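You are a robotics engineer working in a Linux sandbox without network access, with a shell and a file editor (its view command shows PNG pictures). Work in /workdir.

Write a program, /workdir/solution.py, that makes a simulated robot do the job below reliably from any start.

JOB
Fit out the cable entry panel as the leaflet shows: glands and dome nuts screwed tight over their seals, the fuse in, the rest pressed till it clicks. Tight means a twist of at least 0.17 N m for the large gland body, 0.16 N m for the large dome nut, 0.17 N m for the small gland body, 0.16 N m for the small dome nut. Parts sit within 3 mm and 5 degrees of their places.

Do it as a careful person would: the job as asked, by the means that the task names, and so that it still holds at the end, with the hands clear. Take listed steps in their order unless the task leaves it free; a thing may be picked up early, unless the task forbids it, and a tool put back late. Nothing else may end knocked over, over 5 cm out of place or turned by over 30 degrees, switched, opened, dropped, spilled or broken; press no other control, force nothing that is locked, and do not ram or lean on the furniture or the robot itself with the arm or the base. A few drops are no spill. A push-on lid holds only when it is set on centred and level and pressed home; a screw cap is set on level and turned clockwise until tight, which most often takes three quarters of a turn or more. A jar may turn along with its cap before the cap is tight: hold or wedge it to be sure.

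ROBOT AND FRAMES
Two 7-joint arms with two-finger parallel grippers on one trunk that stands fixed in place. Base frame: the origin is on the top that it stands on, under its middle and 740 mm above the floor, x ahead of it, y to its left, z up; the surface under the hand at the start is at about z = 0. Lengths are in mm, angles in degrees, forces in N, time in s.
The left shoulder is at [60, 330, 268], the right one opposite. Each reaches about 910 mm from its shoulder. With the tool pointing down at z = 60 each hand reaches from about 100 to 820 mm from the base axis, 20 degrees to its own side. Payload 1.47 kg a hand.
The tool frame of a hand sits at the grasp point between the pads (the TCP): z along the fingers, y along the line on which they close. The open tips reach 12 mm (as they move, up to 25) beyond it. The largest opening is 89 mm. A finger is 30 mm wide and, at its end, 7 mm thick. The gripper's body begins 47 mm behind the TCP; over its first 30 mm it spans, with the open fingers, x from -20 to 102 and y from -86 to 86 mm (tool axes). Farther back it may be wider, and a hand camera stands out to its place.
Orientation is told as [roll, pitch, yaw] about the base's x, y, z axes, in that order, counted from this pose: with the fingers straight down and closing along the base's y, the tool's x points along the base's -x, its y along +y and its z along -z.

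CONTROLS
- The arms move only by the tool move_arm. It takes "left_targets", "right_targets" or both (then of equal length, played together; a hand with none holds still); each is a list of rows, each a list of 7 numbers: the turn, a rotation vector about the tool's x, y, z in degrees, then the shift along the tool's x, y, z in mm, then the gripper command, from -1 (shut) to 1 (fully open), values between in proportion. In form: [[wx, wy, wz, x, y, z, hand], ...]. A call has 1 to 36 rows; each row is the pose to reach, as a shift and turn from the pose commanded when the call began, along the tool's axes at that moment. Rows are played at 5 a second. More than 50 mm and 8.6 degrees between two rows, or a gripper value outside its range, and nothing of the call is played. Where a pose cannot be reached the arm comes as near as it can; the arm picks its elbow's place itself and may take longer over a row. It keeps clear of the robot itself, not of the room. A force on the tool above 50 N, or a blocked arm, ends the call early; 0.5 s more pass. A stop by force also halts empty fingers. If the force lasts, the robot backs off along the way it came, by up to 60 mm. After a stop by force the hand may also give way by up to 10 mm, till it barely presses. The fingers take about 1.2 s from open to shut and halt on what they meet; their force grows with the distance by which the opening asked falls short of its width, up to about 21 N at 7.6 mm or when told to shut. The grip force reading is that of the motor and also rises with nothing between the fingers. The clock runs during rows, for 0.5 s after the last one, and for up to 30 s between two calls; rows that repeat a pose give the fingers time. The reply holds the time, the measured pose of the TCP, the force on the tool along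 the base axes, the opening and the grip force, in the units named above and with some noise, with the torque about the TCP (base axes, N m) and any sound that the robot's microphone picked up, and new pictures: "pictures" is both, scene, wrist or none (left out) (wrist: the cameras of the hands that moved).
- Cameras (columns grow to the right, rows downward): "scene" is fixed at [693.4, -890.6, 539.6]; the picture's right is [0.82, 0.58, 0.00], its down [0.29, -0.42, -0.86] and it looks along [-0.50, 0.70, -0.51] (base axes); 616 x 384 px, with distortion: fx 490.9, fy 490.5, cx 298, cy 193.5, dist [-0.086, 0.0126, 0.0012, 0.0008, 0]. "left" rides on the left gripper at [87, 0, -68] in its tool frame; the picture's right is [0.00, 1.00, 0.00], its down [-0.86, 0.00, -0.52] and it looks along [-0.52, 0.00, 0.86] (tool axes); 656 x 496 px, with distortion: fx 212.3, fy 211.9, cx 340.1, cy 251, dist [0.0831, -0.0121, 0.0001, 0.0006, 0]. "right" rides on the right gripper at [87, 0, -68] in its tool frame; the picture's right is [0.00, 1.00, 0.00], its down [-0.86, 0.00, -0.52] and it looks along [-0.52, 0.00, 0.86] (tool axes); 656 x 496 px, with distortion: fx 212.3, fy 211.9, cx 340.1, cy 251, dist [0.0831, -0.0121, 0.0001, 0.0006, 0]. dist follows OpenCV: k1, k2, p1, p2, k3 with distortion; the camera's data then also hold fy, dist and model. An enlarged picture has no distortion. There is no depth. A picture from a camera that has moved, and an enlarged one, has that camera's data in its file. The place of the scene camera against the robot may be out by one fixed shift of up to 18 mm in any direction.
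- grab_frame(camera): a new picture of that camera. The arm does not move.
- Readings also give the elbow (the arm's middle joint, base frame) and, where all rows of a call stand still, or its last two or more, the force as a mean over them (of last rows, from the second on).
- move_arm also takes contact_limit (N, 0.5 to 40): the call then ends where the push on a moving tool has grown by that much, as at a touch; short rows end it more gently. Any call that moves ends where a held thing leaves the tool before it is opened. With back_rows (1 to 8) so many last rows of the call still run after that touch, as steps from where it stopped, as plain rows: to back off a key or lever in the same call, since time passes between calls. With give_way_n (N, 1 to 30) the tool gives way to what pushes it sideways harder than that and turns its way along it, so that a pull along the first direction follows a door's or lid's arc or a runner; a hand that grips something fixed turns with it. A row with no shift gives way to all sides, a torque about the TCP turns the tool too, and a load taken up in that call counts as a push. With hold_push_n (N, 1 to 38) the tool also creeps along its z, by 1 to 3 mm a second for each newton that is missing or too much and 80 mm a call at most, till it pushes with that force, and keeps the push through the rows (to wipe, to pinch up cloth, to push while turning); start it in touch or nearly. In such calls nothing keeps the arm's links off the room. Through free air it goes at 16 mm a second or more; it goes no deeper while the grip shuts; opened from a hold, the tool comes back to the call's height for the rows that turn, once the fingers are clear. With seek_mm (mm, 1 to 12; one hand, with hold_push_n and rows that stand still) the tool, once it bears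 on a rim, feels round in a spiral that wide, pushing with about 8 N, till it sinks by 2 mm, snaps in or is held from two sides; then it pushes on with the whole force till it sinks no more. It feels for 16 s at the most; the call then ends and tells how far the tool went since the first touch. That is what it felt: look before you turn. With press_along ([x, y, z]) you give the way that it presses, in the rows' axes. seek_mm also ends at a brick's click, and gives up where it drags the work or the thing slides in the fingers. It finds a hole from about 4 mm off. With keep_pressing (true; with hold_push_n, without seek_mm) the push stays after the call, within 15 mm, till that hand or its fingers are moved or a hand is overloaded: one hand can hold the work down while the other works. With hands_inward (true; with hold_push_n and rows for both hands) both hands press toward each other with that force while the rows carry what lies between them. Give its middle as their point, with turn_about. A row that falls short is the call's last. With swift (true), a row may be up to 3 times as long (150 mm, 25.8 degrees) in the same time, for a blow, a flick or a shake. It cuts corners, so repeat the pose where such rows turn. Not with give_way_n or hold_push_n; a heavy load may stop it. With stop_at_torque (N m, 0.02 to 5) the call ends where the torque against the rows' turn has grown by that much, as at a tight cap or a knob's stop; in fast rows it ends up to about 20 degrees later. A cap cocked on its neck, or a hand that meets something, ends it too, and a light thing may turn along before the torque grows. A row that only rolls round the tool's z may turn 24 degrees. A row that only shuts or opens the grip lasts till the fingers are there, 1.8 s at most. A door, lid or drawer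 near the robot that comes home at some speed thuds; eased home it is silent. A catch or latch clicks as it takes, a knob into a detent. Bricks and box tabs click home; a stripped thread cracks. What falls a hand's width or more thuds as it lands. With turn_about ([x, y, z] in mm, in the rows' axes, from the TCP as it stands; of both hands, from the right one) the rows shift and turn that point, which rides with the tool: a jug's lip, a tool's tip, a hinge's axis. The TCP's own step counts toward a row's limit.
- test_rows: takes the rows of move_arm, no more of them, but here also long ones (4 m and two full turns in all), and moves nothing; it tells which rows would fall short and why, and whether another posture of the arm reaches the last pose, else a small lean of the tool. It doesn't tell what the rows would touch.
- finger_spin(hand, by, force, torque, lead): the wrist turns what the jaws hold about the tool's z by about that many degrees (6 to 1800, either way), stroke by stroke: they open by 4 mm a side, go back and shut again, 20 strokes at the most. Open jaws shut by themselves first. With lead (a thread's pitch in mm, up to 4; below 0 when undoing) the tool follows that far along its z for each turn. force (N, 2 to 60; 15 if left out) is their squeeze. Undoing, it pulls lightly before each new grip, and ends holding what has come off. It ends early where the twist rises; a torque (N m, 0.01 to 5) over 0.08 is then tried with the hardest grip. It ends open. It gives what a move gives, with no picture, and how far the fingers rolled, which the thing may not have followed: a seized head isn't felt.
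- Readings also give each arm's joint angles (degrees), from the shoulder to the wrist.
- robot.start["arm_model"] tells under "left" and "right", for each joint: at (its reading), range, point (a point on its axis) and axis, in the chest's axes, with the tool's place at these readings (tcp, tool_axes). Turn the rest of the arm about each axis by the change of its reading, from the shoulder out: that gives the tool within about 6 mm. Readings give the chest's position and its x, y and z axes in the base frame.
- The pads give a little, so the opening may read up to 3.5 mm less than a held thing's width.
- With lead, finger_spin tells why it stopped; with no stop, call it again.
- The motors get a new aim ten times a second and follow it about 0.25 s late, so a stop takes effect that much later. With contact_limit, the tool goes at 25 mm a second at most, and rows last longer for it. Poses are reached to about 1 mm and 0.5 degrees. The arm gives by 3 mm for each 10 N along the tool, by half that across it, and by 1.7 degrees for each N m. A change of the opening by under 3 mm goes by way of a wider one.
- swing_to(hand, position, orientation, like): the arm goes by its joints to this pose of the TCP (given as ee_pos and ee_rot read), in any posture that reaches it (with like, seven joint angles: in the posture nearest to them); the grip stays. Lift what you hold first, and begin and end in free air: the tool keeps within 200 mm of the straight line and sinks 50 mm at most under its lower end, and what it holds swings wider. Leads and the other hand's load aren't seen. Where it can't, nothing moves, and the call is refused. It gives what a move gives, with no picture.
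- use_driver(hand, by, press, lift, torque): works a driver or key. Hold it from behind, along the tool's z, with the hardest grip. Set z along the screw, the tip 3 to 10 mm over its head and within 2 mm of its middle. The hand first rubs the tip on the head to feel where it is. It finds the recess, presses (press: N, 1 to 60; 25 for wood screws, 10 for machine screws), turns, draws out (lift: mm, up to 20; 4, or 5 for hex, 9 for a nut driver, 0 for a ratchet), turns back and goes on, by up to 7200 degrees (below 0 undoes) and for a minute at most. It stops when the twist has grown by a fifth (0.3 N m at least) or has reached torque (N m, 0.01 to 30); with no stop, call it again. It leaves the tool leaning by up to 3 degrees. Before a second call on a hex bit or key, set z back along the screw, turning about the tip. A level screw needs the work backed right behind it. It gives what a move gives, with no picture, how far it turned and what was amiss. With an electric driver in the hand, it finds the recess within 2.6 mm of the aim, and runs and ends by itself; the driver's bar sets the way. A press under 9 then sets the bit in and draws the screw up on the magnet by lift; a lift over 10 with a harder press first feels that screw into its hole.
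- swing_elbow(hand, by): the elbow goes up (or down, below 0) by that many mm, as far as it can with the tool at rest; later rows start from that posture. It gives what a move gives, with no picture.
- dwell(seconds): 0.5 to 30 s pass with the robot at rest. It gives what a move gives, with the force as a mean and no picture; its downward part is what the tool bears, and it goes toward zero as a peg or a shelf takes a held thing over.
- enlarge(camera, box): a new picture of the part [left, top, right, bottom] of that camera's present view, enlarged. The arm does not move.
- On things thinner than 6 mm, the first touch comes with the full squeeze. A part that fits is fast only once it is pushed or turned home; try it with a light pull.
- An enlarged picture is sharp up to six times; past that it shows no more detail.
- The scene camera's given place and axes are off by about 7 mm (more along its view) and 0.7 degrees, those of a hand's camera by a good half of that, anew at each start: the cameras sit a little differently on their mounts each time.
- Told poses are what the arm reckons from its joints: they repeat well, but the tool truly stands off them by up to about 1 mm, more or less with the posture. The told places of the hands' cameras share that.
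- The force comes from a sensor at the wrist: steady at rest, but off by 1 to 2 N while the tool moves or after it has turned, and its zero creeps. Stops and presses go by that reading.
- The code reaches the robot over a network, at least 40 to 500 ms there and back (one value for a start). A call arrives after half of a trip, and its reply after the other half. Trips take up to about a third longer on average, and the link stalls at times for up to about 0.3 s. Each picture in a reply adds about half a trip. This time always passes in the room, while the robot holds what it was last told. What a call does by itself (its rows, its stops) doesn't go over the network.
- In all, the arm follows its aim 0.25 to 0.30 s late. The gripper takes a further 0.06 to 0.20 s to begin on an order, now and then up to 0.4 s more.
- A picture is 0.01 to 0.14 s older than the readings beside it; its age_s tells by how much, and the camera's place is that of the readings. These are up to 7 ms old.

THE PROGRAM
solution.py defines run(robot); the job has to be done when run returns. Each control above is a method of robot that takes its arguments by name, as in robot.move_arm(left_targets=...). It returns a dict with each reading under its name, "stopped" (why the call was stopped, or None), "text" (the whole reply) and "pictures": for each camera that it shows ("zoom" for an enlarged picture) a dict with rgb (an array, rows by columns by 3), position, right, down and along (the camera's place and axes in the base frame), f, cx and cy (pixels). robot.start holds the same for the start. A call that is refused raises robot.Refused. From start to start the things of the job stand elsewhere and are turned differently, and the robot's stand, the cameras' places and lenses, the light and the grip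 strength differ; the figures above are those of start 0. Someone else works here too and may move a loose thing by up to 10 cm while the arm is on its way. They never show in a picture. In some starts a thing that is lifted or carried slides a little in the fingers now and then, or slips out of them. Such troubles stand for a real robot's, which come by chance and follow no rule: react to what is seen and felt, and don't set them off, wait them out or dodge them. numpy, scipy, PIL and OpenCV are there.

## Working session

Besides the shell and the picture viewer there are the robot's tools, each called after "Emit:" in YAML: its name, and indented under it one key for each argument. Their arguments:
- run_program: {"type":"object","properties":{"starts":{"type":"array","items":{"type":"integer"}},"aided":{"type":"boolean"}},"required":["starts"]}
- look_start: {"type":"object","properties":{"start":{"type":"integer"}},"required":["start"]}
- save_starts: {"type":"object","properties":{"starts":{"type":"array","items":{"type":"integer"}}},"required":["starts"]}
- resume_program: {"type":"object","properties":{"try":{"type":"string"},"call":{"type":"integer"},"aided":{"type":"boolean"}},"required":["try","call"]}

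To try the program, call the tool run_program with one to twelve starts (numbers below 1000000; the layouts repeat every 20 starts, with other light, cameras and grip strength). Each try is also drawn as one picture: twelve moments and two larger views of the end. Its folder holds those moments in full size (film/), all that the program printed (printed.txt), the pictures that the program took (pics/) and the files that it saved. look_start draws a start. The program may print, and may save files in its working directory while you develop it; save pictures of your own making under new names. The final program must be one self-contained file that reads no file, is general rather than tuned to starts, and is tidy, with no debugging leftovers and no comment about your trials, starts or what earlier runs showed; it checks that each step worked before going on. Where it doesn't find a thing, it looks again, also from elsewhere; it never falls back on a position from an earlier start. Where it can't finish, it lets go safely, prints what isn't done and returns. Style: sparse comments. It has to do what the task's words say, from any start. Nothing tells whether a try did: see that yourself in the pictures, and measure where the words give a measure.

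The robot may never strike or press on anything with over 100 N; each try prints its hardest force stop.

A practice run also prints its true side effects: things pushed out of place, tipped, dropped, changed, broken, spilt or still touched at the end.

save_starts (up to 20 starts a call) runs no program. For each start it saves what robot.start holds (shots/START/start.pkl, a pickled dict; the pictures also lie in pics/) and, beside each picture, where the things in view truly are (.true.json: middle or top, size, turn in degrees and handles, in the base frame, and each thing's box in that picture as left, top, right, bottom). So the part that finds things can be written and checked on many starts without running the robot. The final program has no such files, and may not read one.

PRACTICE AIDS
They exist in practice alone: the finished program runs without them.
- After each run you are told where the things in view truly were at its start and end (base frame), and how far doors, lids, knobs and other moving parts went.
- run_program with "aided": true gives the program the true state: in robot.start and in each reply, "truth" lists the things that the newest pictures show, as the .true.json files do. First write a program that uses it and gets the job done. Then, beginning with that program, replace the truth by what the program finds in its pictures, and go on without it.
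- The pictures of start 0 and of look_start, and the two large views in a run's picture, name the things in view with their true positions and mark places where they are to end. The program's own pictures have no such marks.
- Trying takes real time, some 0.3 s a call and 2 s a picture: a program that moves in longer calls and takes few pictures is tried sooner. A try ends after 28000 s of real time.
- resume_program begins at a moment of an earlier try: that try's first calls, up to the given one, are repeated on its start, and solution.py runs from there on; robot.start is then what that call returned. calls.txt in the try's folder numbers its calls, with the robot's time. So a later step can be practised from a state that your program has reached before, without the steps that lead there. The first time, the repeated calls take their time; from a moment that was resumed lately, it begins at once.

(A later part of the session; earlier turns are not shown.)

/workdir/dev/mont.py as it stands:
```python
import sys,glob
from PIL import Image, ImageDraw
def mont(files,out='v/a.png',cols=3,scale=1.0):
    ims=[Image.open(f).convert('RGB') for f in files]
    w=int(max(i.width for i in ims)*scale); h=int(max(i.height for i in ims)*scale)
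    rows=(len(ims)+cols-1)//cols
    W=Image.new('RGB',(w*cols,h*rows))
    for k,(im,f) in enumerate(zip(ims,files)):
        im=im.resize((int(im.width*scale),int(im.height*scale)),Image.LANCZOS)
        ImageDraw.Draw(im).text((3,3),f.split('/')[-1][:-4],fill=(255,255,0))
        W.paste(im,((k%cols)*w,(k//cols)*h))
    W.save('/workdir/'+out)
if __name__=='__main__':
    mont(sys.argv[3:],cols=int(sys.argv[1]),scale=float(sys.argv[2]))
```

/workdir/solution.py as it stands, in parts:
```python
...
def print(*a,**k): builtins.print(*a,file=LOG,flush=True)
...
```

View /workdir/v/a.png

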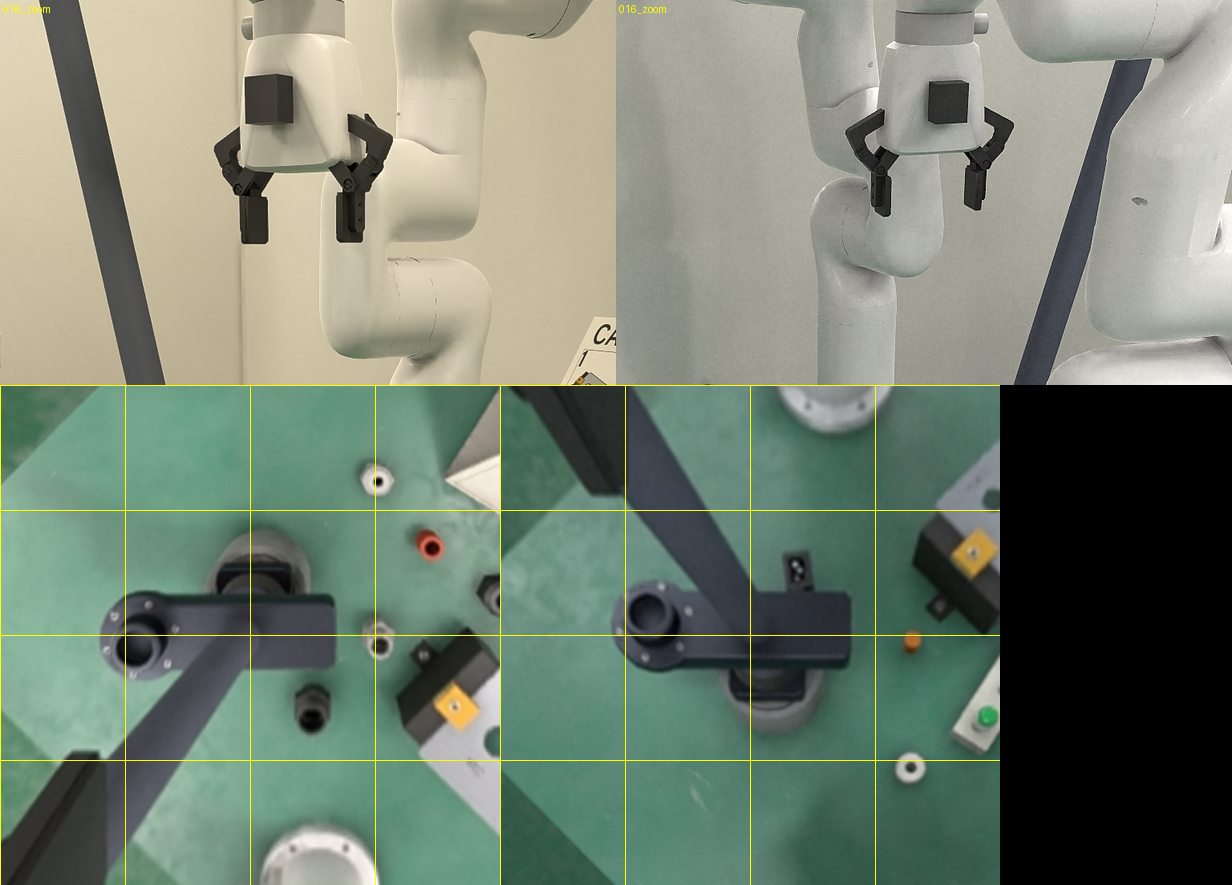

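```bash
cd /workdir; mkdir -p src; cat > dev/m0.py <<'E'
import numpy as np, pickle, builtins
from scipy.spatial.transform import Rotation
LOG=open('log.txt','w')
def log(*a): builtins.print(*[np.round(x,2).tolist() if isinstance(x,(np.ndarray,float,np.floating)) else x for x in a],file=LOG,flush=True)
DOWN=np.diag([-1.,1,-1])
SHOULDER={'left':np.array([60,330.]),'right':np.array([60,-330.])}
def wrap(a,period=360): return (a+period/2)%period-period/2
def turn(axes,angles): return Rotation.from_euler(axes,angles,degrees=True).as_matrix()
def tool(yaw,lean=0): return turn('z',yaw)@DOWN@turn('y',-lean)
def yaw_of(R): return np.degrees(np.arctan2(-R[0,1],R[1,1]))
def tip(o): return np.sqrt(55**2-(o/2-8.935)**2)-30.04
class Arm:
    def __init__(s,robot,side):
        s.robot,s.side=robot,side; s.sign=1 if side=='left' else -1; s.grip=1.; s.truth={}
        s.read(robot.start); s.aim=(s.p,s.R); s.fixes=0
    def read(s,r):
        for t in r.get('truth') or []: s.truth[t['name']]=t
        g=lambda k:np.array(r[s.side+'_'+k],float)
        s.p,s.R=g('ee_pos'),turn('xyz',g('ee_rot'))@DOWN
        s.force,s.moment,s.opening,s.joints=g('contact_force'),g('moment'),float(g('opening')),g('joint angles')
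        s.ff=float(g('finger_force')); s.text=r['text']; s.stopped=r['stopped']; s.t=r['t']
        return r
    def say(s,a):
        extra=[l[:90] for l in s.text.split('\n') if not l.startswith(('left_','right_','t:','chest','left joints','right joints','stopped','stops so'))]
        log(a,'t',s.t,s.p,'e',s.p-s.aim[0],'yaw',yaw_of(s.R),'F',s.force,'Mz',s.moment[2],'o',s.opening,s.ff,'q7',s.joints[6],(s.stopped or '')[:70],extra or '')
    def play(s,poses,tag='',free=True,**kw):
        p0,R0=s.aim
        rows=[[*Rotation.from_matrix(R0.T@R).as_rotvec(degrees=True),*(R0.T@(p-p0)),s.grip] if not np.isscalar(R) else None for p,R in poses]
        r=s.read(s.robot.move_arm(**{s.side+'_targets':[[float(v) for v in row] for row in rows]},pictures='none',**kw))
        s.aim=poses[-1]; s.say(tag)
        if s.stopped or 'hold_push_n' in kw: s.aim=(s.p,s.R); s.fixes=0
        elif free:
            s.fixes+=1; k=1/min(s.fixes,8); p,R=s.aim
            s.aim=(p+k*(s.p-p),Rotation.from_rotvec(k*Rotation.from_matrix(s.R@R.T).as_rotvec()).as_matrix()@R)
        return r
    def line(s,p,R=None,step=40,still=1,tag='go',**kw):
        p0,R0=s.aim; R=R0 if R is None else R; p=np.array(p,float)
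        w=Rotation.from_matrix(R0.T@R).as_rotvec()
        n=int(np.ceil(max(np.linalg.norm(p-p0)/step,np.degrees(np.linalg.norm(w))/8,1e-6)))
        P=[(p0+(p-p0)*k/n,R0@Rotation.from_rotvec(w*k/n).as_matrix()) for k in range(1,n+1)]+[(p,R)]*still
        for i in range(0,len(P),36):
            r=s.play(P[i:i+36],tag,**kw)
            if s.stopped: break
        return r
    def jaws(s,o,rows=1,**kw):
        s.grip=float(np.clip(o/44.4-1,-1,1)); return s.play([s.aim]*rows,f'jaws {o}',free=False,**kw)
    def roll(s,deg,lead=0,rate=23,still=0,**kw):
        n=int(np.ceil(abs(deg)/rate)); p0,R0=s.aim
        rows=[[0,0,float(deg*k/n),0,0,float(lead*deg*k/n/360),s.grip] for k in range(1,n+1)]; rows+=rows[-1:]*still
        r=s.read(s.robot.move_arm(**{s.side+'_targets':rows},pictures='none',**kw))
        s.aim=(p0+R0[:,2]*lead*deg/360,R0@turn('z',deg)); s.say(f'roll {deg} @{rate}')
        if s.stopped: s.aim=(s.aim[0],s.R)
        return r
    def azimuth(s,p):
        d=np.array(p[:2])-SHOULDER[s.side]; return np.degrees(np.arctan2(d[1],d[0]))
    def swing(s,p,yaw):
        az=s.azimuth(p)
        s.read(s.robot.swing_to(hand=s.side,position=[float(v) for v in p],orientation=[0,0,float(wrap(yaw))],like=[float(v) for v in(-s.sign*az,0,0,100,0,80,s.sign*wrap(yaw-az-180))]))
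        s.aim=(np.array(p,float),tool(yaw)); s.say('swing'); s.fixes=1
    def tr(s,*names):
        r=s.read(s.robot.grab_frame(camera='scene'))
        for n in names: t=s.truth.get(n); log('   TRUTH',n,t and (t['centre'],t['yaw'],t['tilt'],t['foot_top_z']))
HOLES={'M32':(-85,4),'M25':(-18,4),'ON':(38,28),'FUSE':(38,-22),'DATA':(92,-24),'IN':(92,28)}
def onpanel(q,xy,z):
    a=np.radians(q[2]); return np.array([q[0]+xy[0]*np.cos(a)-xy[1]*np.sin(a),q[1]+xy[0]*np.sin(a)+xy[1]*np.cos(a),z])
E
cat > dev/x_thread.py <<'E'
def reach(robot):
    a=Arm(robot,'right'); o=Arm(robot,'left'); o.line(o.p+[-100,100,230]); log(o.joints)
    a.line([*a.p[:2],340]); a.swing([250,-150,320],-90); p0,R0=a.aim
    for P,w in(((54,-48,37),30),((55,68,27),42),((28,-87,34),42),((56,-55,34),42),((78,60,37),30),((40,-80,36),42)):
        for lean in (0,15,30,-20):
            out=''
            for yaw in range(-180,180,15):
                R=tool(yaw,lean); P=np.array(P,float); y=wrap(yaw+90)
                r1=[0,0,float(-y),*map(float,R0.T@(np.array([200,P[1],200])-p0)),w/44.4-1]
                rv=Rotation.from_matrix(R0.T@R).as_rotvec(degrees=True)
                r2=[*map(float,rv),*map(float,R0.T@(P-R[:,2]*120-p0)),w/44.4-1]
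                r3=[*map(float,rv),*map(float,R0.T@(P-p0)),w/44.4-1]
                t=robot.test_rows(right_targets=[r2,r3])['text']
                out+='#' if 'every row' in t else '.' if 'no clear posture' in t else '?'
                if out[-1]=='?' and out.count('?')==1: log('    ',t[:300])
            log(P,lean,out)
def run(robot):
    T={t['name']:t for t in robot.start['truth']}
    if T['leaflet']['yaw']>-90: return reach(robot)
    mode=int(round(robot.start['left_ee_pos'][2]*10))
    a=Arm(robot,'left'); o=Arm(robot,'right'); o.line(o.p+[-100,-100,200]); Q=(292.04,133.82,-135.01)
    a.read(robot.grab_frame(camera='left'))
    def pick(n,tipz,w):
        t=a.truth[n]; c=np.array(t['centre'],float); az=a.azimuth(c); yaw=az+180+wrap(t['yaw']-az-180,60)
        a.line([*a.aim[0][:2],200]); a.swing([c[0],c[1],200],yaw); a.jaws(w+14); a.line([c[0],c[1],tipz+tip(w)]); a.jaws(0,2); a.line([c[0],c[1],130])
        return tipz+tip(w)
    def to(hole,z,q=150):
        P=onpanel(Q,HOLES[hole],z)+[-.5,-.5,0]; yaw=a.azimuth(P)+180+q
        a.line([P[0],P[1],130],tool(yaw-q/2)); a.line([P[0],P[1],125],tool(yaw)); a.line(P+[0,0,12],tool(yaw)); a.line(P+[0,0,3],tool(yaw))
        a.line(P-[0,0,6],tool(yaw),step=.8,contact_limit=3,tag='touch'); return P
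    def screw(n,w,P,soft):
        F0=a.force.copy(); z=a.p[2]-.5
        a.aim=(a.p,a.R); a.jaws(w-soft)
        for k in range(4):
            a.roll(285 if k==0 else 300,1.5,still=2); a.jaws(w+10); z-=1.25
            if k==0: a.roll(15)
            a.roll(-300); a.line([P[0],P[1],z],tool(yaw_of(a.R)),still=0,free=False); a.jaws(w-soft,2) if k else None
            if k==0: a.roll(15); a.jaws(w-soft,2)
        a.tr(n)
        for k in range(16):
            a.roll(12,1.5,rate=3,still=3)
            if a.opening>w+1.5 or abs(a.moment[2])>.45: break
        a.tr(n)
    def ramp(n,w,step):
        a.jaws(w+10); t=a.truth[n]; a.roll(-120+wrap(yaw_of(a.R)-t['yaw'],60)); a.jaws(0,3)
        for k in range(14):
            a.roll(step,0,rate=1,still=3)
            if 'crack' in a.text: break
        a.tr(n); a.jaws(w+10); a.line([*a.p[:2],130])
    g=pick('small gland body',10,30); P=to('M25',42+g); screw('small gland body',30,P,3)
    a.roll(30,0,rate=23,still=3); a.roll(40,0,rate=23,still=3); a.tr('small gland body'); ramp('small gland body',30,1)
    g=pick('large gland body',10,37); P=to('M32',42+g); screw('large gland body',37,P,2)
    a.roll(30,0,rate=23,still=3); a.roll(40,0,rate=23,still=3); a.tr('large gland body'); ramp('large gland body',37,1)
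E
cat dev/m0.py dev/x_thread.py > solution.py
```

```text
(no output)
```

Emit:
run_program:
  starts: [6,10]
  aided: true

```text
start 6: the program ran to its end; ended at 73 s after 579 calls; force stops 0; side effects: none; picture: runs/014_start6/film.png
truly, at the start (base frame, mm): red gland seal middle [175.0, 38.0, 11.0], turned -77.0 degrees; blue gland seal middle [54.0, -48.0, 11.0], turned -14.0 degrees; fuse middle [601.0, -195.0, 20.0], turned -74.0 degrees; large gland body middle [53.0, -131.0, 16.0], turned -31.0 degrees; large dome nut middle [249.0, -17.0, 11.0], turned 5.0 degrees; small gland body middle [121.0, -57.0, 16.0], turned -37.0 degrees; small dome nut middle [120.0, 106.0, 11.0], turned -2.0 degrees; mains inlet middle [446.0, -345.0, 14.0], turned -42.0 degrees; green indicator middle [612.0, -234.0, 22.0], turned -74.0 degrees; white grommet middle [530.0, -364.0, 9.0], turned -28.0 degrees; fuse holder middle [590.0, -157.0, 20.0], turned -74.0 degrees; fuse cap middle [455.0, -239.0, 7.0], turned -18.0 degrees; parts block middle [601.0, -195.0, 8.0], turned -74.0 degrees; leaflet middle [421.0, 75.0, 133.0], turned -32.0 degrees
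truly, at the end (base frame, mm): red gland seal middle [175.0, 38.0, 11.0], turned -77.0 degrees; blue gland seal middle [54.0, -48.0, 11.0], turned -14.0 degrees; fuse middle [601.0, -195.0, 20.0], turned -74.0 degrees; large gland body middle [53.0, -131.0, 16.0], turned -31.0 degrees; large dome nut middle [249.0, -17.0, 11.0], turned 5.0 degrees; small gland body middle [121.0, -57.0, 16.0], turned -37.0 degrees; small dome nut middle [120.0, 106.0, 11.0], turned -2.0 degrees; mains inlet middle [446.0, -345.0, 14.0], turned -42.0 degrees; green indicator middle [612.0, -234.0, 22.0], turned -74.0 degrees; white grommet middle [530.0, -364.0, 9.0], turned -28.0 degrees; fuse holder middle [590.0, -157.0, 20.0], turned -74.0 degrees; fuse cap middle [455.0, -239.0, 7.0], turned -18.0 degrees; leaflet middle [421.0, 75.0, 133.0], turned -32.0 degrees

start 10: the program crashed; ended at 2 s after 2 calls; force stops 0; side effects: none; picture: runs/014_start10/film.png
truly, at the start (base frame, mm): red gland seal middle [442.0, 122.0, 11.0], turned -152.0 degrees; blue gland seal middle [474.0, 359.0, 11.0], turned -150.0 degrees; fuse middle [268.0, -44.0, 20.0], turned -156.0 degrees; large gland body middle [293.0, 322.0, 16.0], turned -117.0 degrees; large dome nut middle [473.0, 199.0, 11.0], turned -79.0 degrees; small gland body middle [461.0, 302.0, 16.0], turned -128.0 degrees; small dome nut middle [575.0, 349.0, 11.0], turned -87.0 degrees; mains inlet middle [141.0, 28.0, 14.0], turned -74.0 degrees; green indicator middle [231.0, -60.0, 22.0], turned -156.0 degrees; white grommet middle [182.0, -159.0, 9.0], turned -104.0 degrees; fuse holder middle [304.0, -28.0, 20.0], turned -156.0 degrees; fuse cap middle [170.0, -80.0, 7.0], turned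 -158.0 degrees; leaflet middle [561.0, -20.0, 133.0], turned -126.0 degrees; parts block middle [268.0, -44.0, 8.0], turned -156.0 degrees
truly, at the end (base frame, mm): red gland seal middle [442.0, 122.0, 11.0], turned -152.0 degrees; blue gland seal middle [474.0, 359.0, 11.0], turned -150.0 degrees; fuse middle [268.0, -44.0, 20.0], turned -156.0 degrees; large gland body middle [293.0, 322.0, 16.0], turned -117.0 degrees; large dome nut middle [473.0, 199.0, 11.0], turned -79.0 degrees; small gland body middle [461.0, 302.0, 16.0], turned -128.0 degrees; small dome nut middle [575.0, 349.0, 11.0], turned -87.0 degrees; mains inlet middle [141.0, 28.0, 14.0], turned -74.0 degrees; green indicator middle [231.0, -60.0, 22.0], turned -156.0 degrees; white grommet middle [182.0, -159.0, 9.0], turned -104.0 degrees; fuse holder middle [304.0, -28.0, 20.0], turned -156.0 degrees; fuse cap middle [170.0, -80.0, 7.0], turned -158.0 degrees
Traceback (most recent call last):
  File "solution.py", line 87, in run
    a.read(robot.grab_frame(camera='left'))
    ~~~~~~^^^^^^^^^^^^^^^^^^^^^^^^^^^^^^^^^
  File "solution.py", line 19, in read
    s.p,s.R=g('ee_pos'),turn('xyz',g('ee_rot'))@DOWN
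            ~^^^^^^^^^^
  File "solution.py", line 18, in <lambda>
    g=lambda k:np.array(r[s.side+'_'+k],float)
                        ~^^^^^^^^^^^^^^
KeyError: 'left_ee_pos'
```

```bash
cd /workdir; cut -c1-260 runs/014_start6/log.txt; sed -i "s/        g=lambda k:np.array(r\[s.side/        if 'left_ee_pos' not in r: return r\n        g=lambda k:np.array(r[s.side/" dev/m0.py; cat dev/m0.py dev/x_thread.py > solution.py
```

```text
go t 2.2 [362.8, 95.3, 576.0] e [-0.1, 0.4, 0.1] yaw -0.0 F [-0.2, -0.1, -0.4] Mz 0.01 o 88.9 0.0 q7 -141.7  
[32.3, 5.5, 6.5, 47.5, -0.7, 127.0, -141.7]
go t 3.9 [665.2, -330.3, 339.7] e [-0.1, -0.2, -0.3] yaw -0.0 F [0.3, 0.0, 0.1] Mz 0.0 o 88.9 0.0 q7 168.0  
swing t 8.8 [250.2, -150.0, 320.3] e [0.2, 0.0, 0.3] yaw -89.8 F [1.9, -0.6, -0.9] Mz 0.01 o 88.9 0.1 q7 -46.9  
[54.0, -48.0, 37.0] 0 ....................###.
[54.0, -48.0, 37.0] 15 ....................###.
     right hand would fall short: row 2 (row 2: joint 2, 4 at its end (1 is at the shoulder); short by 112.0 mm and 1.0 degrees; another posture of the arm reaches the last pose)
[54.0, -48.0, 37.0] 30 ....................?##.
[54.0, -48.0, 37.0] -20 ........#...............
[55.0, 68.0, 27.0] 0 .#####.......#..........
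[55.0, 68.0, 27.0] 15 .#####..................
     right hand would fall short: row 1, 2 (row 1: the arm would meet the other arm; short by 46.0 mm and 4.0 degrees; another posture of the arm reaches the last pose)
[55.0, 68.0, 27.0] 30 .####?..................
     right hand would fall short: row 1, 2 (row 1: the arm would meet the other arm; short by 9.0 mm and 4.0 degrees; another posture of the arm reaches the last pose)
[55.0, 68.0, 27.0] -20 .............####?......
     right hand would fall short: row 1, 2 (row 1: the arm would meet the robot's body; short by 27.0 mm and 4.0 degrees; another posture of the arm reaches the last pose)
[28.0, -87.0, 34.0] 0 .....#...??......#####..
     right hand would fall short: row 1 (row 1: the arm would meet the robot's body; short by 18.0 mm and 1.0 degrees; another posture of the arm reaches the last pose)
[28.0, -87.0, 34.0] 15 .....?...........##???..
     right hand would fall short: row 1, 2 (row 1: joint 1, 2, 4 at its end (1 is at the shoulder); short by 47.0 mm and 25.0 degrees; another posture of the arm reaches the last pose)
[28.0, -87.0, 34.0] 30 .................?????..
     right hand would fall short: row 2 (row 2: joint 2, 4 at its end (1 is at the shoulder); short by 91.0 mm and 0.0 degrees; another posture of the arm reaches the last pose)
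[28.0, -87.0, 34.0] -20 .....????#.......?......
[56.0, -55.0, 34.0] 0 ....................###.
[56.0, -55.0, 34.0] 15 ....................###.
     right hand would fall short: row 1, 2 (row 1: joint 2, 4 at its end (1 is at the shoulder); short by 6.0 mm and 3.0 degrees; another posture of the arm reaches the last pose)
[56.0, -55.0, 34.0] 30 ....................?##.
[56.0, -55.0, 34.0] -20 ........#...............
[78.0, 60.0, 37.0] 0 ######......##..##......
[78.0, 60.0, 37.0] 15 ######......#....#......
     right hand would fall short: row 1, 2 (row 1: the arm would meet the other arm; short by 20.0 mm and 2.0 degrees; another posture of the arm reaches the last pose)
[78.0, 60.0, 37.0] 30 #####?..................
     right hand would fall short: row 1, 2 (row 1: the arm would meet the robot's body; short by 40.0 mm and 10.0 degrees; another posture of the arm reaches the last pose)
[78.0, 60.0, 37.0] -20 ?...#?......######......
     right hand would fall short: row 1, 2 (row 1: the arm would meet the robot's body; short by 21.0 mm and 5.0 degrees; another posture of the arm reaches the last pose)
[40.0, -80.0, 36.0] 0 ......#...?.......#####.
     right hand would fall short: row 2 (row 2: the arm would meet the robot's body; short by 106.0 mm and 0.0 degrees; another posture of the arm reaches the last pose)
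[40.0, -80.0, 36.0] 15 ..................#??##.
     right hand would fall short: row 1, 2 (row 1: joint 2, 4 at its end (1 is at the shoulder); short by 75.0 mm and 49.0 degrees; another posture of the arm reaches the last pose)
[40.0, -80.0, 36.0] 30 ..................????#.
     right hand would fall short: row 2 (row 2: joint 2, 4 at its end (1 is at the shoulder); short by 117.0 mm and 0.0 degrees; another posture of the arm reaches the last pose)
[40.0, -80.0, 36.0] -20 ......???##.......?.....
```

Emit:
run_program:
  starts: [10]
  aided: true

```text
start 10: the program ran to its end; ended at 205 s after 122 calls; force stops 0; side effects: none; picture: runs/015_start10/film.png
truly, at the start (base frame, mm): red gland seal middle [442.0, 122.0, 11.0], turned -152.0 degrees; blue gland seal middle [474.0, 359.0, 11.0], turned -150.0 degrees; fuse middle [268.0, -44.0, 20.0], turned -156.0 degrees; large gland body middle [293.0, 322.0, 16.0], turned -117.0 degrees; large dome nut middle [473.0, 199.0, 11.0], turned -79.0 degrees; small gland body middle [461.0, 302.0, 16.0], turned -128.0 degrees; small dome nut middle [575.0, 349.0, 11.0], turned -87.0 degrees; mains inlet middle [141.0, 28.0, 14.0], turned -74.0 degrees; green indicator middle [231.0, -60.0, 22.0], turned -156.0 degrees; white grommet middle [182.0, -159.0, 9.0], turned -104.0 degrees; fuse holder middle [304.0, -28.0, 20.0], turned -156.0 degrees; fuse cap middle [170.0, -80.0, 7.0], turned -158.0 degrees; leaflet middle [561.0, -20.0, 133.0], turned -126.0 degrees; parts block middle [268.0, -44.0, 8.0], turned -156.0 degrees
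truly, at the end (base frame, mm): red gland seal middle [442.0, 122.0, 11.0], turned -152.0 degrees; blue gland seal middle [474.0, 359.0, 11.0], turned -150.0 degrees; fuse middle [268.0, -44.0, 20.0], turned -156.0 degrees; large gland body middle [354.0, 190.0, 53.0], turned -175.0 degrees; large dome nut middle [473.0, 199.0, 11.0], turned -79.0 degrees; small gland body middle [307.0, 143.0, 53.0], turned 152.0 degrees; small dome nut middle [575.0, 349.0, 11.0], turned -87.0 degrees; mains inlet middle [141.0, 28.0, 14.0], turned -74.0 degrees; green indicator middle [231.0, -60.0, 22.0], turned -156.0 degrees; white grommet middle [182.0, -159.0, 9.0], turned -104.0 degrees; fuse holder middle [304.0, -28.0, 20.0], turned -156.0 degrees; fuse cap middle [170.0, -80.0, 7.0], turned -158.0 degrees; parts block middle [268.0, -44.0, 8.0], turned -156.0 degrees; leaflet middle [561.0, -20.0, 133.0], turned -126.0 degrees
```

```bash
cd /workdir; cut -c1-230 runs/015_start10/log.txt | sed 's/, /,/g'
```

```text
go t 2.2 [393.3,-127.5,558.7] e [-0.4,-0.6,-0.1] yaw 0.1 F [0.1,0.0,0.2] Mz 0.0 o 88.8 0.0 q7 -148.2  
go t 4.1 [349.1,400.9,199.8] e [-0.1,-0.2,-0.2] yaw 0.1 F [-0.3,0.1,0.2] Mz 0.01 o 88.8 0.0 q7 146.6  
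swing t 7.8 [460.8,302.1,200.0] e [-0.2,0.1,0.0] yaw 172.0 F [-0.1,0.0,0.4] Mz 0.02 o 88.8 0.1 q7 -4.3  
jaws 44 t 9.5 [461.0,302.1,200.3] e [0.0,0.1,0.3] yaw 172.0 F [-0.4,-0.1,0.1] Mz 0.02 o 44.0 0.2 q7 -4.3  
go t 11.3 [460.8,302.0,34.2] e [-0.2,0.0,-0.42] yaw 172.0 F [-0.2,0.2,0.8] Mz 0.03 o 44.0 0.0 q7 -3.3  
jaws 0 t 13.0 [460.7,302.0,34.2] e [-0.2,0.0,-0.21] yaw 172.0 F [-0.4,0.2,0.6] Mz 0.03 o 30.4 28.3 q7 -3.3  
go t 14.4 [460.6,302.2,130.5] e [-0.4,0.2,0.5] yaw 172.0 F [-0.2,0.0,0.3] Mz 0.02 o 30.4 28.5 q7 -4.1  
go t 16.5 [306.7,143.3,129.7] e [-0.4,0.08,-0.3] yaw -142.2 F [-0.5,0.1,0.0] Mz 0.03 o 30.4 27.7 q7 63.8  
go t 19.4 [307.7,143.3,125.3] e [0.6,0.08,0.3] yaw -67.3 F [-0.5,0.2,0.0] Mz 0.0 o 30.4 27.4 q7 132.4  
go t 20.4 [307.1,143.3,88.7] e [0.0,0.08,0.08] yaw -66.9 F [-0.2,0.2,0.0] Mz 0.02 o 30.4 28.1 q7 134.0  
go t 21.5 [307.2,143.2,79.9] e [0.1,-0.02,0.28] yaw -66.9 F [-0.4,-0.3,0.3] Mz 0.02 o 30.4 28.0 q7 134.5  
touch t 23.0 [306.9,143.5,77.0] e [-0.2,0.28,6.38] yaw -66.9 F [0.7,-0.3,-2.6] Mz -0.01 o 30.4 28.4 q7 134.6 stopped in row 4 (left hand): the force on the tool changed by as much 
jaws 27 t 24.4 [306.9,143.6,78.1] e [0.0,0.1,1.1] yaw -66.8 F [0.1,0.4,-0.1] Mz -0.01 o 30.4 9.2 q7 134.5  
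roll 285 @23 t 28.1 [306.7,143.5,76.3] e [-0.2,-0.0,0.49] yaw 7.7 F [-2.7,2.1,-0.7] Mz -0.01 o 30.4 9.7 q7 -134.1  
jaws 40 t 29.7 [307.2,143.0,76.7] e [0.3,-0.5,0.89] yaw 8.2 F [0.1,0.0,0.0] Mz -0.02 o 40.0 0.0 q7 -133.6  
roll 15 @23 t 30.6 [307.0,143.0,76.6] e [0.1,-0.5,0.79] yaw -7.2 F [-0.2,0.0,-0.2] Mz -0.02 o 40.0 0.1 q7 -148.4  
roll -300 @23 t 34.0 [307.5,142.7,76.9] e [0.6,-0.8,1.09] yaw -66.9 F [0.0,0.1,0.1] Mz 0.0 o 40.0 0.1 q7 135.0  
go t 34.9 [307.2,142.6,75.9] e [0.1,-0.62,0.65] yaw -67.2 F [0.2,0.3,-0.1] Mz 0.0 o 40.0 0.0 q7 134.8  
roll 15 @23 t 35.7 [306.9,142.7,75.9] e [-0.2,-0.52,0.65] yaw -82.0 F [0.0,0.5,0.0] Mz -0.01 o 40.0 0.1 q7 121.4  
jaws 27 t 37.4 [306.7,142.7,75.8] e [-0.4,-0.52,0.55] yaw -82.0 F [-2.4,-1.3,-0.1] Mz 0.0 o 34.9 24.3 q7 121.3  
roll 300 @23 t 41.2 [307.3,143.2,74.1] e [0.2,-0.02,0.1] yaw -22.2 F [0.4,3.0,-0.1] Mz -0.01 o 34.9 23.7 q7 -162.1  
jaws 40 t 42.3 [307.9,142.7,74.8] e [0.8,-0.52,0.8] yaw -22.2 F [0.1,0.0,-0.3] Mz -0.03 o 40.0 0.0 q7 -162.2  
roll -300 @23 t 46.0 [307.4,143.0,74.6] e [0.3,-0.22,0.6] yaw -82.0 F [0.4,0.4,0.0] Mz -0.02 o 40.0 0.0 q7 121.9  
go t 46.9 [307.5,143.0,74.7] e [0.4,-0.22,0.7] yaw -82.3 F [0.3,0.1,-0.3] Mz -0.01 o 40.0 0.1 q7 121.6  
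jaws 27 t 48.3 [307.1,142.8,74.4] e [0.0,-0.42,0.4] yaw -82.4 F [-3.0,-0.8,0.9] Mz 0.0 o 35.1 21.3 q7 121.6  
roll 300 @23 t 52.2 [307.6,143.4,73.2] e [0.5,0.18,0.45] yaw -22.2 F [-0.6,3.5,0.3] Mz 0.0 o 35.1 21.4 q7 -162.2  
jaws 40 t 53.2 [307.8,142.9,73.5] e [0.7,-0.32,0.75] yaw -22.2 F [0.2,-0.1,-0.2] Mz -0.04 o 40.0 0.1 q7 -162.3  
roll -300 @23 t 56.8 [307.2,142.6,73.9] e [0.1,-0.62,1.15] yaw -82.2 F [-0.1,0.0,0.3] Mz 0.0 o 40.0 0.0 q7 122.1  
go t 57.6 [307.2,142.5,73.9] e [0.1,-0.72,1.15] yaw -82.2 F [0.0,0.3,-0.1] Mz -0.01 o 40.0 0.0 q7 122.1  
jaws 27 t 59.1 [306.8,142.4,73.8] e [-0.3,-0.82,1.05] yaw -82.3 F [-3.5,-0.7,1.2] Mz 0.0 o 35.1 21.4 q7 122.0  
roll 300 @23 t 63.0 [307.6,143.3,72.4] e [0.5,0.08,0.9] yaw -22.4 F [-0.5,2.8,0.4] Mz 0.01 o 35.1 21.6 q7 -162.5  
jaws 40 t 64.0 [307.9,142.8,72.6] e [0.8,-0.42,1.1] yaw -22.4 F [0.1,0.1,-0.2] Mz -0.03 o 40.0 0.1 q7 -162.6  
roll -300 @23 t 67.5 [307.6,142.8,72.6] e [0.5,-0.42,1.1] yaw -82.2 F [0.1,0.2,0.0] Mz -0.01 o 40.0 0.1 q7 121.7  
go t 68.3 [307.4,142.8,72.5] e [0.3,-0.42,1.0] yaw -82.5 F [-0.1,0.1,-0.1] Mz 0.0 o 40.0 0.0 q7 121.5  
jaws 27 t 70.3 [306.9,142.6,72.4] e [-0.2,-0.62,0.9] yaw -82.5 F [-3.3,-0.7,1.2] Mz 0.0 o 35.1 21.7 q7 121.4  
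   TRUTH small gland body ([307.0,143.0,53.0],-113.0,0,[38.0,69.0])
roll 12 @3 t 72.5 [306.7,142.6,72.3] e [-0.4,-0.62,0.85] yaw -94.3 F [-3.7,-0.7,1.3] Mz 0.02 o 35.1 22.0 q7 110.3  
   TRUTH small gland body ([307.0,143.0,53.0],-124.0,0,[38.0,69.0])
roll 30 @23 t 74.3 [306.1,142.6,72.1] e [-1.0,-0.62,0.65] yaw -124.1 F [-3.3,-0.4,0.9] Mz 0.03 o 35.1 21.9 q7 82.8  
roll 40 @23 t 76.0 [305.8,143.5,71.9] e [-1.3,0.28,0.45] yaw -164.2 F [-6.4,1.7,3.2] Mz 0.03 o 35.1 21.6 q7 45.1  
   TRUTH small gland body ([307.0,143.0,53.0],166.0,0,[37.0,68.0])
jaws 40 t 78.2 [305.7,143.5,71.8] e [-1.4,0.28,0.35] yaw -164.2 F [-0.1,0.4,0.1] Mz 0.0 o 40.0 0.1 q7 45.1  
roll -90.19999999999999 @23 t 79.6 [307.9,142.9,72.3] e [0.8,-0.32,0.85] yaw -74.0 F [0.2,0.1,-0.2] Mz -0.01 o 40.0 0.1 q7 129.7  
jaws 0 t 81.3 [307.1,142.6,72.3] e [0.0,-0.62,0.85] yaw -74.2 F [-2.2,-0.9,1.0] Mz 0.0 o 30.4 27.7 q7 129.5  
roll 1 @1 t 82.8 [307.0,142.5,72.3] e [-0.1,-0.72,0.85] yaw -75.2 F [-2.6,-0.9,1.1] Mz 0.01 o 30.4 27.5 q7 128.7  
roll 1 @1 t 84.2 [307.0,142.5,72.3] e [-0.1,-0.72,0.85] yaw -76.2 F [-2.7,-0.6,1.1] Mz 0.02 o 30.4 28.2 q7 127.8  
roll 1 @1 t 85.7 [307.0,142.5,72.3] e [-0.1,-0.72,0.85] yaw -77.1 F [-2.6,-0.4,1.4] Mz 0.03 o 30.4 27.5 q7 126.9  
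roll 1 @1 t 87.2 [307.0,142.5,72.2] e [-0.1,-0.72,0.75] yaw -78.1 F [-2.6,-0.3,1.2] Mz 0.03 o 30.4 27.8 q7 126.0  
roll 1 @1 t 88.7 [306.9,142.5,72.2] e [-0.2,-0.72,0.75] yaw -79.1 F [-2.5,-0.3,1.4] Mz 0.03 o 30.4 27.8 q7 125.1  
roll 1 @1 t 90.1 [306.9,142.5,72.2] e [-0.2,-0.72,0.75] yaw -80.0 F [-2.5,0.1,1.5] Mz 0.03 o 30.4 27.9 q7 124.2  
roll 1 @1 t 91.6 [307.0,142.5,72.2] e [-0.1,-0.72,0.75] yaw -81.0 F [-3.0,-0.5,1.3] Mz 0.02 o 30.4 27.8 q7 123.2  
roll 1 @1 t 93.0 [306.9,142.5,72.2] e [-0.2,-0.72,0.75] yaw -82.0 F [-3.1,-0.6,1.1] Mz 0.02 o 30.4 27.9 q7 122.4  
roll 1 @1 t 94.5 [306.9,142.5,72.2] e [-0.2,-0.72,0.75] yaw -82.9 F [-3.3,-0.8,1.7] Mz 0.03 o 30.4 28.1 q7 121.6  
roll 1 @1 t 95.9 [306.9,142.5,72.2] e [-0.2,-0.72,0.75] yaw -84.0 F [-3.5,-1.0,1.4] Mz 0.01 o 30.4 28.3 q7 120.5  
roll 1 @1 t 97.3 [306.8,142.5,72.2] e [-0.3,-0.72,0.75] yaw -85.0 F [-3.3,-0.9,1.8] Mz 0.03 o 30.4 27.8 q7 119.7  
roll 1 @1 t 98.8 [306.8,142.5,72.2] e [-0.3,-0.72,0.75] yaw -86.1 F [-3.1,-0.7,1.2] Mz 0.02 o 30.4 27.7 q7 118.6  
roll 1 @1 t 100.3 [306.8,142.5,72.2] e [-0.3,-0.72,0.75] yaw -87.0 F [-3.3,-0.7,1.4] Mz 0.03 o 30.4 28.0 q7 117.7  
roll 1 @1 t 101.7 [306.8,142.5,72.2] e [-0.3,-0.72,0.75] yaw -88.0 F [-3.5,-0.4,1.2] Mz 0.03 o 30.4 27.8 q7 116.7  
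   TRUTH small gland body ([307.0,143.0,53.0],152.0,0,[37.0,68.0])
jaws 40 t 103.0 [307.7,142.6,72.1] e [0.6,-0.62,0.65] yaw -88.0 F [0.0,0.0,-0.1] Mz 0.0 o 39.6 0.0 q7 117.1  
go t 104.3 [307.8,142.8,131.2] e [0.1,0.2,1.2] yaw -88.1 F [0.0,0.2,-0.1] Mz -0.01 o 39.6 0.2 q7 114.2  
go t 105.5 [307.7,142.5,199.5] e [-0.1,-0.3,-0.5] yaw -88.1 F [0.1,0.2,0.0] Mz 0.0 o 39.6 0.0 q7 113.7  
swing t 109.0 [293.4,322.1,199.4] e [0.4,0.1,-0.6] yaw -176.7 F [0.1,-0.1,0.0] Mz 0.01 o 39.6 0.1 q7 -19.2  
jaws 51 t 110.2 [293.2,322.1,200.0] e [0.2,0.1,0.0] yaw -177.2 F [0.4,-0.2,0.1] Mz 0.0 o 50.8 0.0 q7 -19.6  
go t 112.4 [292.9,322.1,34.3] e [-0.1,0.1,0.18] yaw -177.2 F [0.1,-0.1,0.1] Mz 0.01 o 50.8 0.0 q7 -17.4  
jaws 0 t 114.0 [292.8,322.2,34.3] e [-0.15,0.15,0.09] yaw -177.2 F [0.2,-0.1,0.1] Mz 0.0 o 37.2 27.6 q7 -17.4  
go t 115.5 [292.5,321.8,129.8] e [-0.5,-0.2,-0.2] yaw -177.2 F [-0.1,0.0,-0.2] Mz -0.01 o 37.2 28.1 q7 -16.0  
go t 117.5 [355.0,190.4,129.6] e [0.52,-0.18,-0.4] yaw -130.2 F [0.3,0.3,-0.1] Mz -0.01 o 37.2 27.9 q7 43.4  
go t 120.4 [355.0,190.8,124.9] e [0.52,0.22,-0.1] yaw -55.4 F [-0.3,0.3,-0.1] Mz 0.0 o 37.2 27.8 q7 108.8  
go t 121.5 [354.5,191.1,87.7] e [0.02,0.52,-0.42] yaw -55.4 F [0.0,0.0,-0.1] Mz -0.01 o 37.2 27.8 q7 106.8  
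go t 122.6 [354.8,190.7,78.9] e [0.32,0.12,-0.22] yaw -55.4 F [-0.7,-0.7,-0.7] Mz -0.02 o 37.2 28.1 q7 106.4  
touch t 124.1 [354.4,190.4,77.1] e [-0.08,-0.18,6.98] yaw -55.4 F [-1.0,-1.5,0.8] Mz 0.02 o 37.2 27.4 q7 106.3 stopped in row 4 (left hand): the force on the tool changed by as much 
jaws 35 t 125.5 [354.4,190.4,77.1] e [0.0,0.0,0.0] yaw -55.4 F [0.3,-0.6,0.0] Mz 0.01 o 37.2 6.9 q7 106.3  
roll 285 @23 t 129.1 [354.2,191.2,75.4] e [-0.2,0.8,-0.51] yaw 19.6 F [-3.0,0.6,-0.5] Mz 0.02 o 37.2 6.4 q7 -145.8  
jaws 47 t 130.4 [354.6,190.1,76.3] e [0.2,-0.3,0.39] yaw 19.8 F [0.2,-0.3,0.0] Mz -0.01 o 47.2 0.0 q7 -145.6  
roll 15 @23 t 131.2 [354.5,190.8,76.3] e [0.1,0.4,0.39] yaw 4.8 F [-0.1,0.1,0.5] Mz -0.01 o 47.2 0.0 q7 -159.8  
roll -300 @23 t 134.7 [354.4,190.8,76.4] e [0.0,0.4,0.49] yaw -54.9 F [0.2,-0.5,0.4] Mz -0.02 o 47.2 0.1 q7 106.9  
go t 135.6 [354.9,190.8,75.0] e [0.42,0.22,-0.35] yaw -54.6 F [0.3,-0.4,0.3] Mz -0.01 o 47.2 0.0 q7 106.7  
roll 15 @23 t 136.4 [354.6,190.7,75.8] e [0.12,0.12,0.45] yaw -69.8 F [-0.2,-0.5,-0.1] Mz 0.01 o 47.2 0.2 q7 93.2  
jaws 35 t 137.9 [354.3,190.6,75.2] e [-0.18,0.02,-0.15] yaw -69.8 F [-3.3,-1.1,1.3] Mz 0.01 o 43.3 21.9 q7 93.2  
roll 300 @23 t 141.8 [353.9,191.0,73.7] e [-0.58,0.42,-0.4] yaw -10.1 F [-2.4,-1.9,0.2] Mz 0.02 o 43.3 21.5 q7 -173.8  
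jaws 47 t 142.8 [355.1,191.3,74.5] e [0.62,0.72,0.4] yaw -9.6 F [0.3,-0.4,-0.1] Mz -0.01 o 47.2 0.1 q7 -173.4  
roll -300 @23 t 146.3 [355.0,191.0,74.1] e [0.52,0.42,0.0] yaw -69.5 F [0.3,-0.3,0.1] Mz 0.0 o 47.2 0.0 q7 93.3  
go t 147.1 [355.0,191.1,74.1] e [0.52,0.52,0.0] yaw -69.1 F [0.2,-0.3,0.0] Mz 0.01 o 47.2 0.1 q7 93.6  
jaws 35 t 148.8 [354.2,191.0,74.0] e [-0.28,0.42,-0.1] yaw -69.2 F [-3.3,-1.5,1.8] Mz 0.01 o 43.3 24.2 q7 93.6  
roll 300 @23 t 152.6 [353.9,191.2,72.2] e [-0.58,0.62,-0.65] yaw -9.8 F [-2.6,-1.8,0.2] Mz 0.02 o 43.3 24.0 q7 -173.8  
jaws 47 t 154.3 [354.9,191.3,73.2] e [0.42,0.72,0.35] yaw -9.3 F [0.0,-0.6,-0.2] Mz -0.02 o 47.2 0.1 q7 -173.4  
roll -300 @23 t 157.8 [354.8,190.4,73.0] e [0.32,-0.18,0.15] yaw -69.2 F [0.1,-1.0,0.4] Mz 0.0 o 47.2 0.0 q7 94.2  
go t 158.7 [354.8,190.4,72.9] e [0.32,-0.18,0.05] yaw -69.3 F [0.2,-0.8,0.2] Mz 0.0 o 47.2 0.1 q7 94.1  
jaws 35 t 160.2 [354.5,190.3,72.9] e [0.02,-0.28,0.05] yaw -69.0 F [-3.0,-1.0,1.4] Mz 0.03 o 43.3 24.2 q7 94.3  
roll 300 @23 t 164.0 [354.3,191.1,71.0] e [-0.18,0.52,-0.6] yaw -9.3 F [-2.6,-0.6,0.4] Mz 0.02 o 43.3 24.0 q7 -172.4  
jaws 47 t 165.1 [355.3,191.1,72.2] e [0.82,0.52,0.6] yaw -8.9 F [0.6,-0.8,-0.1] Mz -0.02 o 47.2 0.0 q7 -172.1  
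roll -300 @23 t 168.7 [354.5,190.9,72.1] e [0.02,0.32,0.5] yaw -68.8 F [0.2,-0.2,0.2] Mz 0.0 o 47.2 0.0 q7 94.4  
go t 169.5 [354.5,190.7,72.4] e [0.02,0.12,0.8] yaw -68.5 F [0.2,-0.4,0.0] Mz 0.0 o 47.2 0.1 q7 94.8  
jaws 35 t 170.9 [354.3,190.6,72.4] e [-0.18,0.02,0.8] yaw -68.5 F [-3.5,-1.0,1.7] Mz 0.01 o 42.8 23.7 q7 94.8  
   TRUTH large gland body ([354.0,190.0,53.0],-102.0,0,[37.0,68.0])
roll 12 @3 t 173.2 [354.2,190.6,72.3] e [-0.28,0.02,0.75] yaw -80.5 F [-3.2,-1.6,1.4] Mz 0.0 o 42.8 23.9 q7 84.3  
   TRUTH large gland body ([354.0,190.0,53.0],-114.0,0,[37.0,68.0])
roll 30 @23 t 175.0 [354.0,190.7,72.1] e [-0.48,0.12,0.55] yaw -110.6 F [-3.2,-0.6,1.9] Mz 0.04 o 42.8 24.3 q7 57.7  
roll 40 @23 t 176.7 [354.7,191.4,71.9] e [0.22,0.82,0.35] yaw -150.2 F [-0.7,0.6,0.7] Mz 0.31 o 42.8 23.7 q7 24.0  
   TRUTH large gland body ([354.0,190.0,53.0],-176.0,0,[37.0,68.0])
jaws 47 t 177.8 [354.9,191.0,72.0] e [0.42,0.42,0.45] yaw -150.7 F [0.1,-0.2,0.5] Mz 0.0 o 47.2 0.1 q7 23.6  
roll -95.69999999999999 @23 t 179.5 [355.0,191.2,71.9] e [0.52,0.62,0.35] yaw -54.8 F [0.2,-0.2,0.3] Mz -0.02 o 47.2 0.1 q7 107.2  
jaws 0 t 181.3 [354.5,190.5,71.4] e [0.02,-0.08,-0.15] yaw -55.0 F [-3.1,-1.3,1.5] Mz -0.03 o 37.7 27.1 q7 107.0  
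roll 1 @1 t 182.8 [354.5,190.5,71.4] e [0.02,-0.08,-0.15] yaw -55.3 F [-3.1,-1.9,1.5] Mz 0.45 o 37.2 27.0 q7 106.8  
roll 1 @1 t 184.2 [354.6,190.4,71.4] e [0.12,-0.18,-0.15] yaw -55.6 F [-2.9,-2.1,1.6] Mz 0.57 o 37.2 27.2 q7 106.5  
roll 1 @1 t 185.7 [354.7,190.3,71.4] e [0.22,-0.28,-0.15] yaw -56.2 F [-3.3,-2.4,1.5] Mz 0.77 o 37.7 26.8 q7 105.9  
roll 1 @1 t 187.2 [354.6,190.4,71.4] e [0.12,-0.18,-0.15] yaw -56.7 F [0.4,-4.1,0.6] Mz 1.13 o 37.7 27.2 q7 105.3  
roll 1 @1 t 188.6 [354.7,190.1,71.4] e [0.22,-0.48,-0.15] yaw -58.0 F [-3.1,-3.1,1.5] Mz 0.95 o 37.9 27.8 q7 104.1  
roll 1 @1 t 190.1 [354.6,190.3,71.3] e [0.12,-0.28,-0.25] yaw -59.1 F [-1.3,-3.6,0.3] Mz 0.97 o 38.4 27.8 q7 103.3  
roll 1 @1 t 191.6 [354.7,190.3,71.3] e [0.22,-0.28,-0.25] yaw -59.9 F [-3.9,-4.5,1.0] Mz 0.96 o 38.8 28.8 q7 102.4  
roll 1 @1 t 193.0 [354.4,190.5,71.1] e [-0.08,-0.08,-0.45] yaw -61.2 F [-2.7,-2.0,0.2] Mz 0.81 o 39.2 28.0 q7 101.3  
roll 1 @1 t 194.5 [354.4,190.4,71.1] e [-0.08,-0.18,-0.45] yaw -62.1 F [-2.1,-2.5,0.4] Mz 0.87 o 39.6 27.8 q7 100.4  
roll 1 @1 t 195.9 [354.5,190.4,71.1] e [0.02,-0.18,-0.45] yaw -63.5 F [-1.7,-3.6,0.1] Mz 0.86 o 40.0 27.6 q7 99.2  
roll 1 @1 t 197.4 [354.5,190.4,71.1] e [0.02,-0.18,-0.45] yaw -64.4 F [-2.5,-2.0,-0.2] Mz 0.85 o 40.0 27.3 q7 98.3  
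roll 1 @1 t 198.8 [354.5,190.3,71.0] e [0.02,-0.28,-0.55] yaw -65.3 F [-2.7,-2.6,0.0] Mz 0.83 o 40.5 28.0 q7 97.8  
roll 1 @1 t 200.3 [354.4,190.6,71.1] e [-0.08,0.02,-0.45] yaw -66.4 F [-2.5,-4.0,0.3] Mz 0.83 o 40.7 27.8 q7 96.6  
roll 1 @1 t 201.8 [354.4,190.4,71.1] e [-0.08,-0.18,-0.45] yaw -67.6 F [-2.0,-3.5,0.4] Mz 0.81 o 40.7 28.1 q7 95.5  
   TRUTH large gland body ([354.0,190.0,53.0],-176.0,0,[37.0,68.0])
jaws 47 t 203.5 [355.4,190.5,72.0] e [0.92,-0.08,0.45] yaw -69.1 F [0.3,-0.5,0.2] Mz 0.0 o 46.8 0.0 q7 94.1  
go t 204.8 [355.5,190.8,130.7] e [0.1,0.3,0.7] yaw -69.1 F [0.3,-0.3,0.2] Mz 0.0 o 46.8 0.1 q7 97.0  
```

```bash
cd /workdir
python3 dev/mont.py 3 1 runs/004_start10/pics/{004,008,013}_zoom.png runs/012_start10/pics/{005,057,083}_zoom.png; python3 dev/fitpanel2.py | tail -3; cat runs/004_start10/pics/004_zoom.json runs/004_start10/pics/002_left.json
```

```text
[-85.01   3.87  15.61 -18.07   3.99  12.28  37.97  28.06   7.97  37.93
 -21.98   6.58  91.95 -24.02  10.93  92.15  28.08  14.06   9.93   5.95
 135.39  60.18]
{"position": [263.4, 137.6, 317.3], "right": [0.5899, 0.8075, 0.0035], "down": [0.6896, -0.506, 0.5181], "along": [0.4202, -0.3033, -0.8553], "f": 443.4, "cx": 330.3, "cy": 413.5, "age_s": 0.084}{"position": [263.1, 137.8, 317.5], "right": [0.5884, 0.8085, 0.0021], "down": [0.6927, -0.5054, 0.5145], "along": [0.4171, -0.3013, -0.8575], "f": 212.3, "cx": 340.1, "cy": 251.0, "fy": 211.9, "dist": [0.0831, -0.0121, 0.0001, 0.0006, 0], "model": "radial", "age_s": 0.08}
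```

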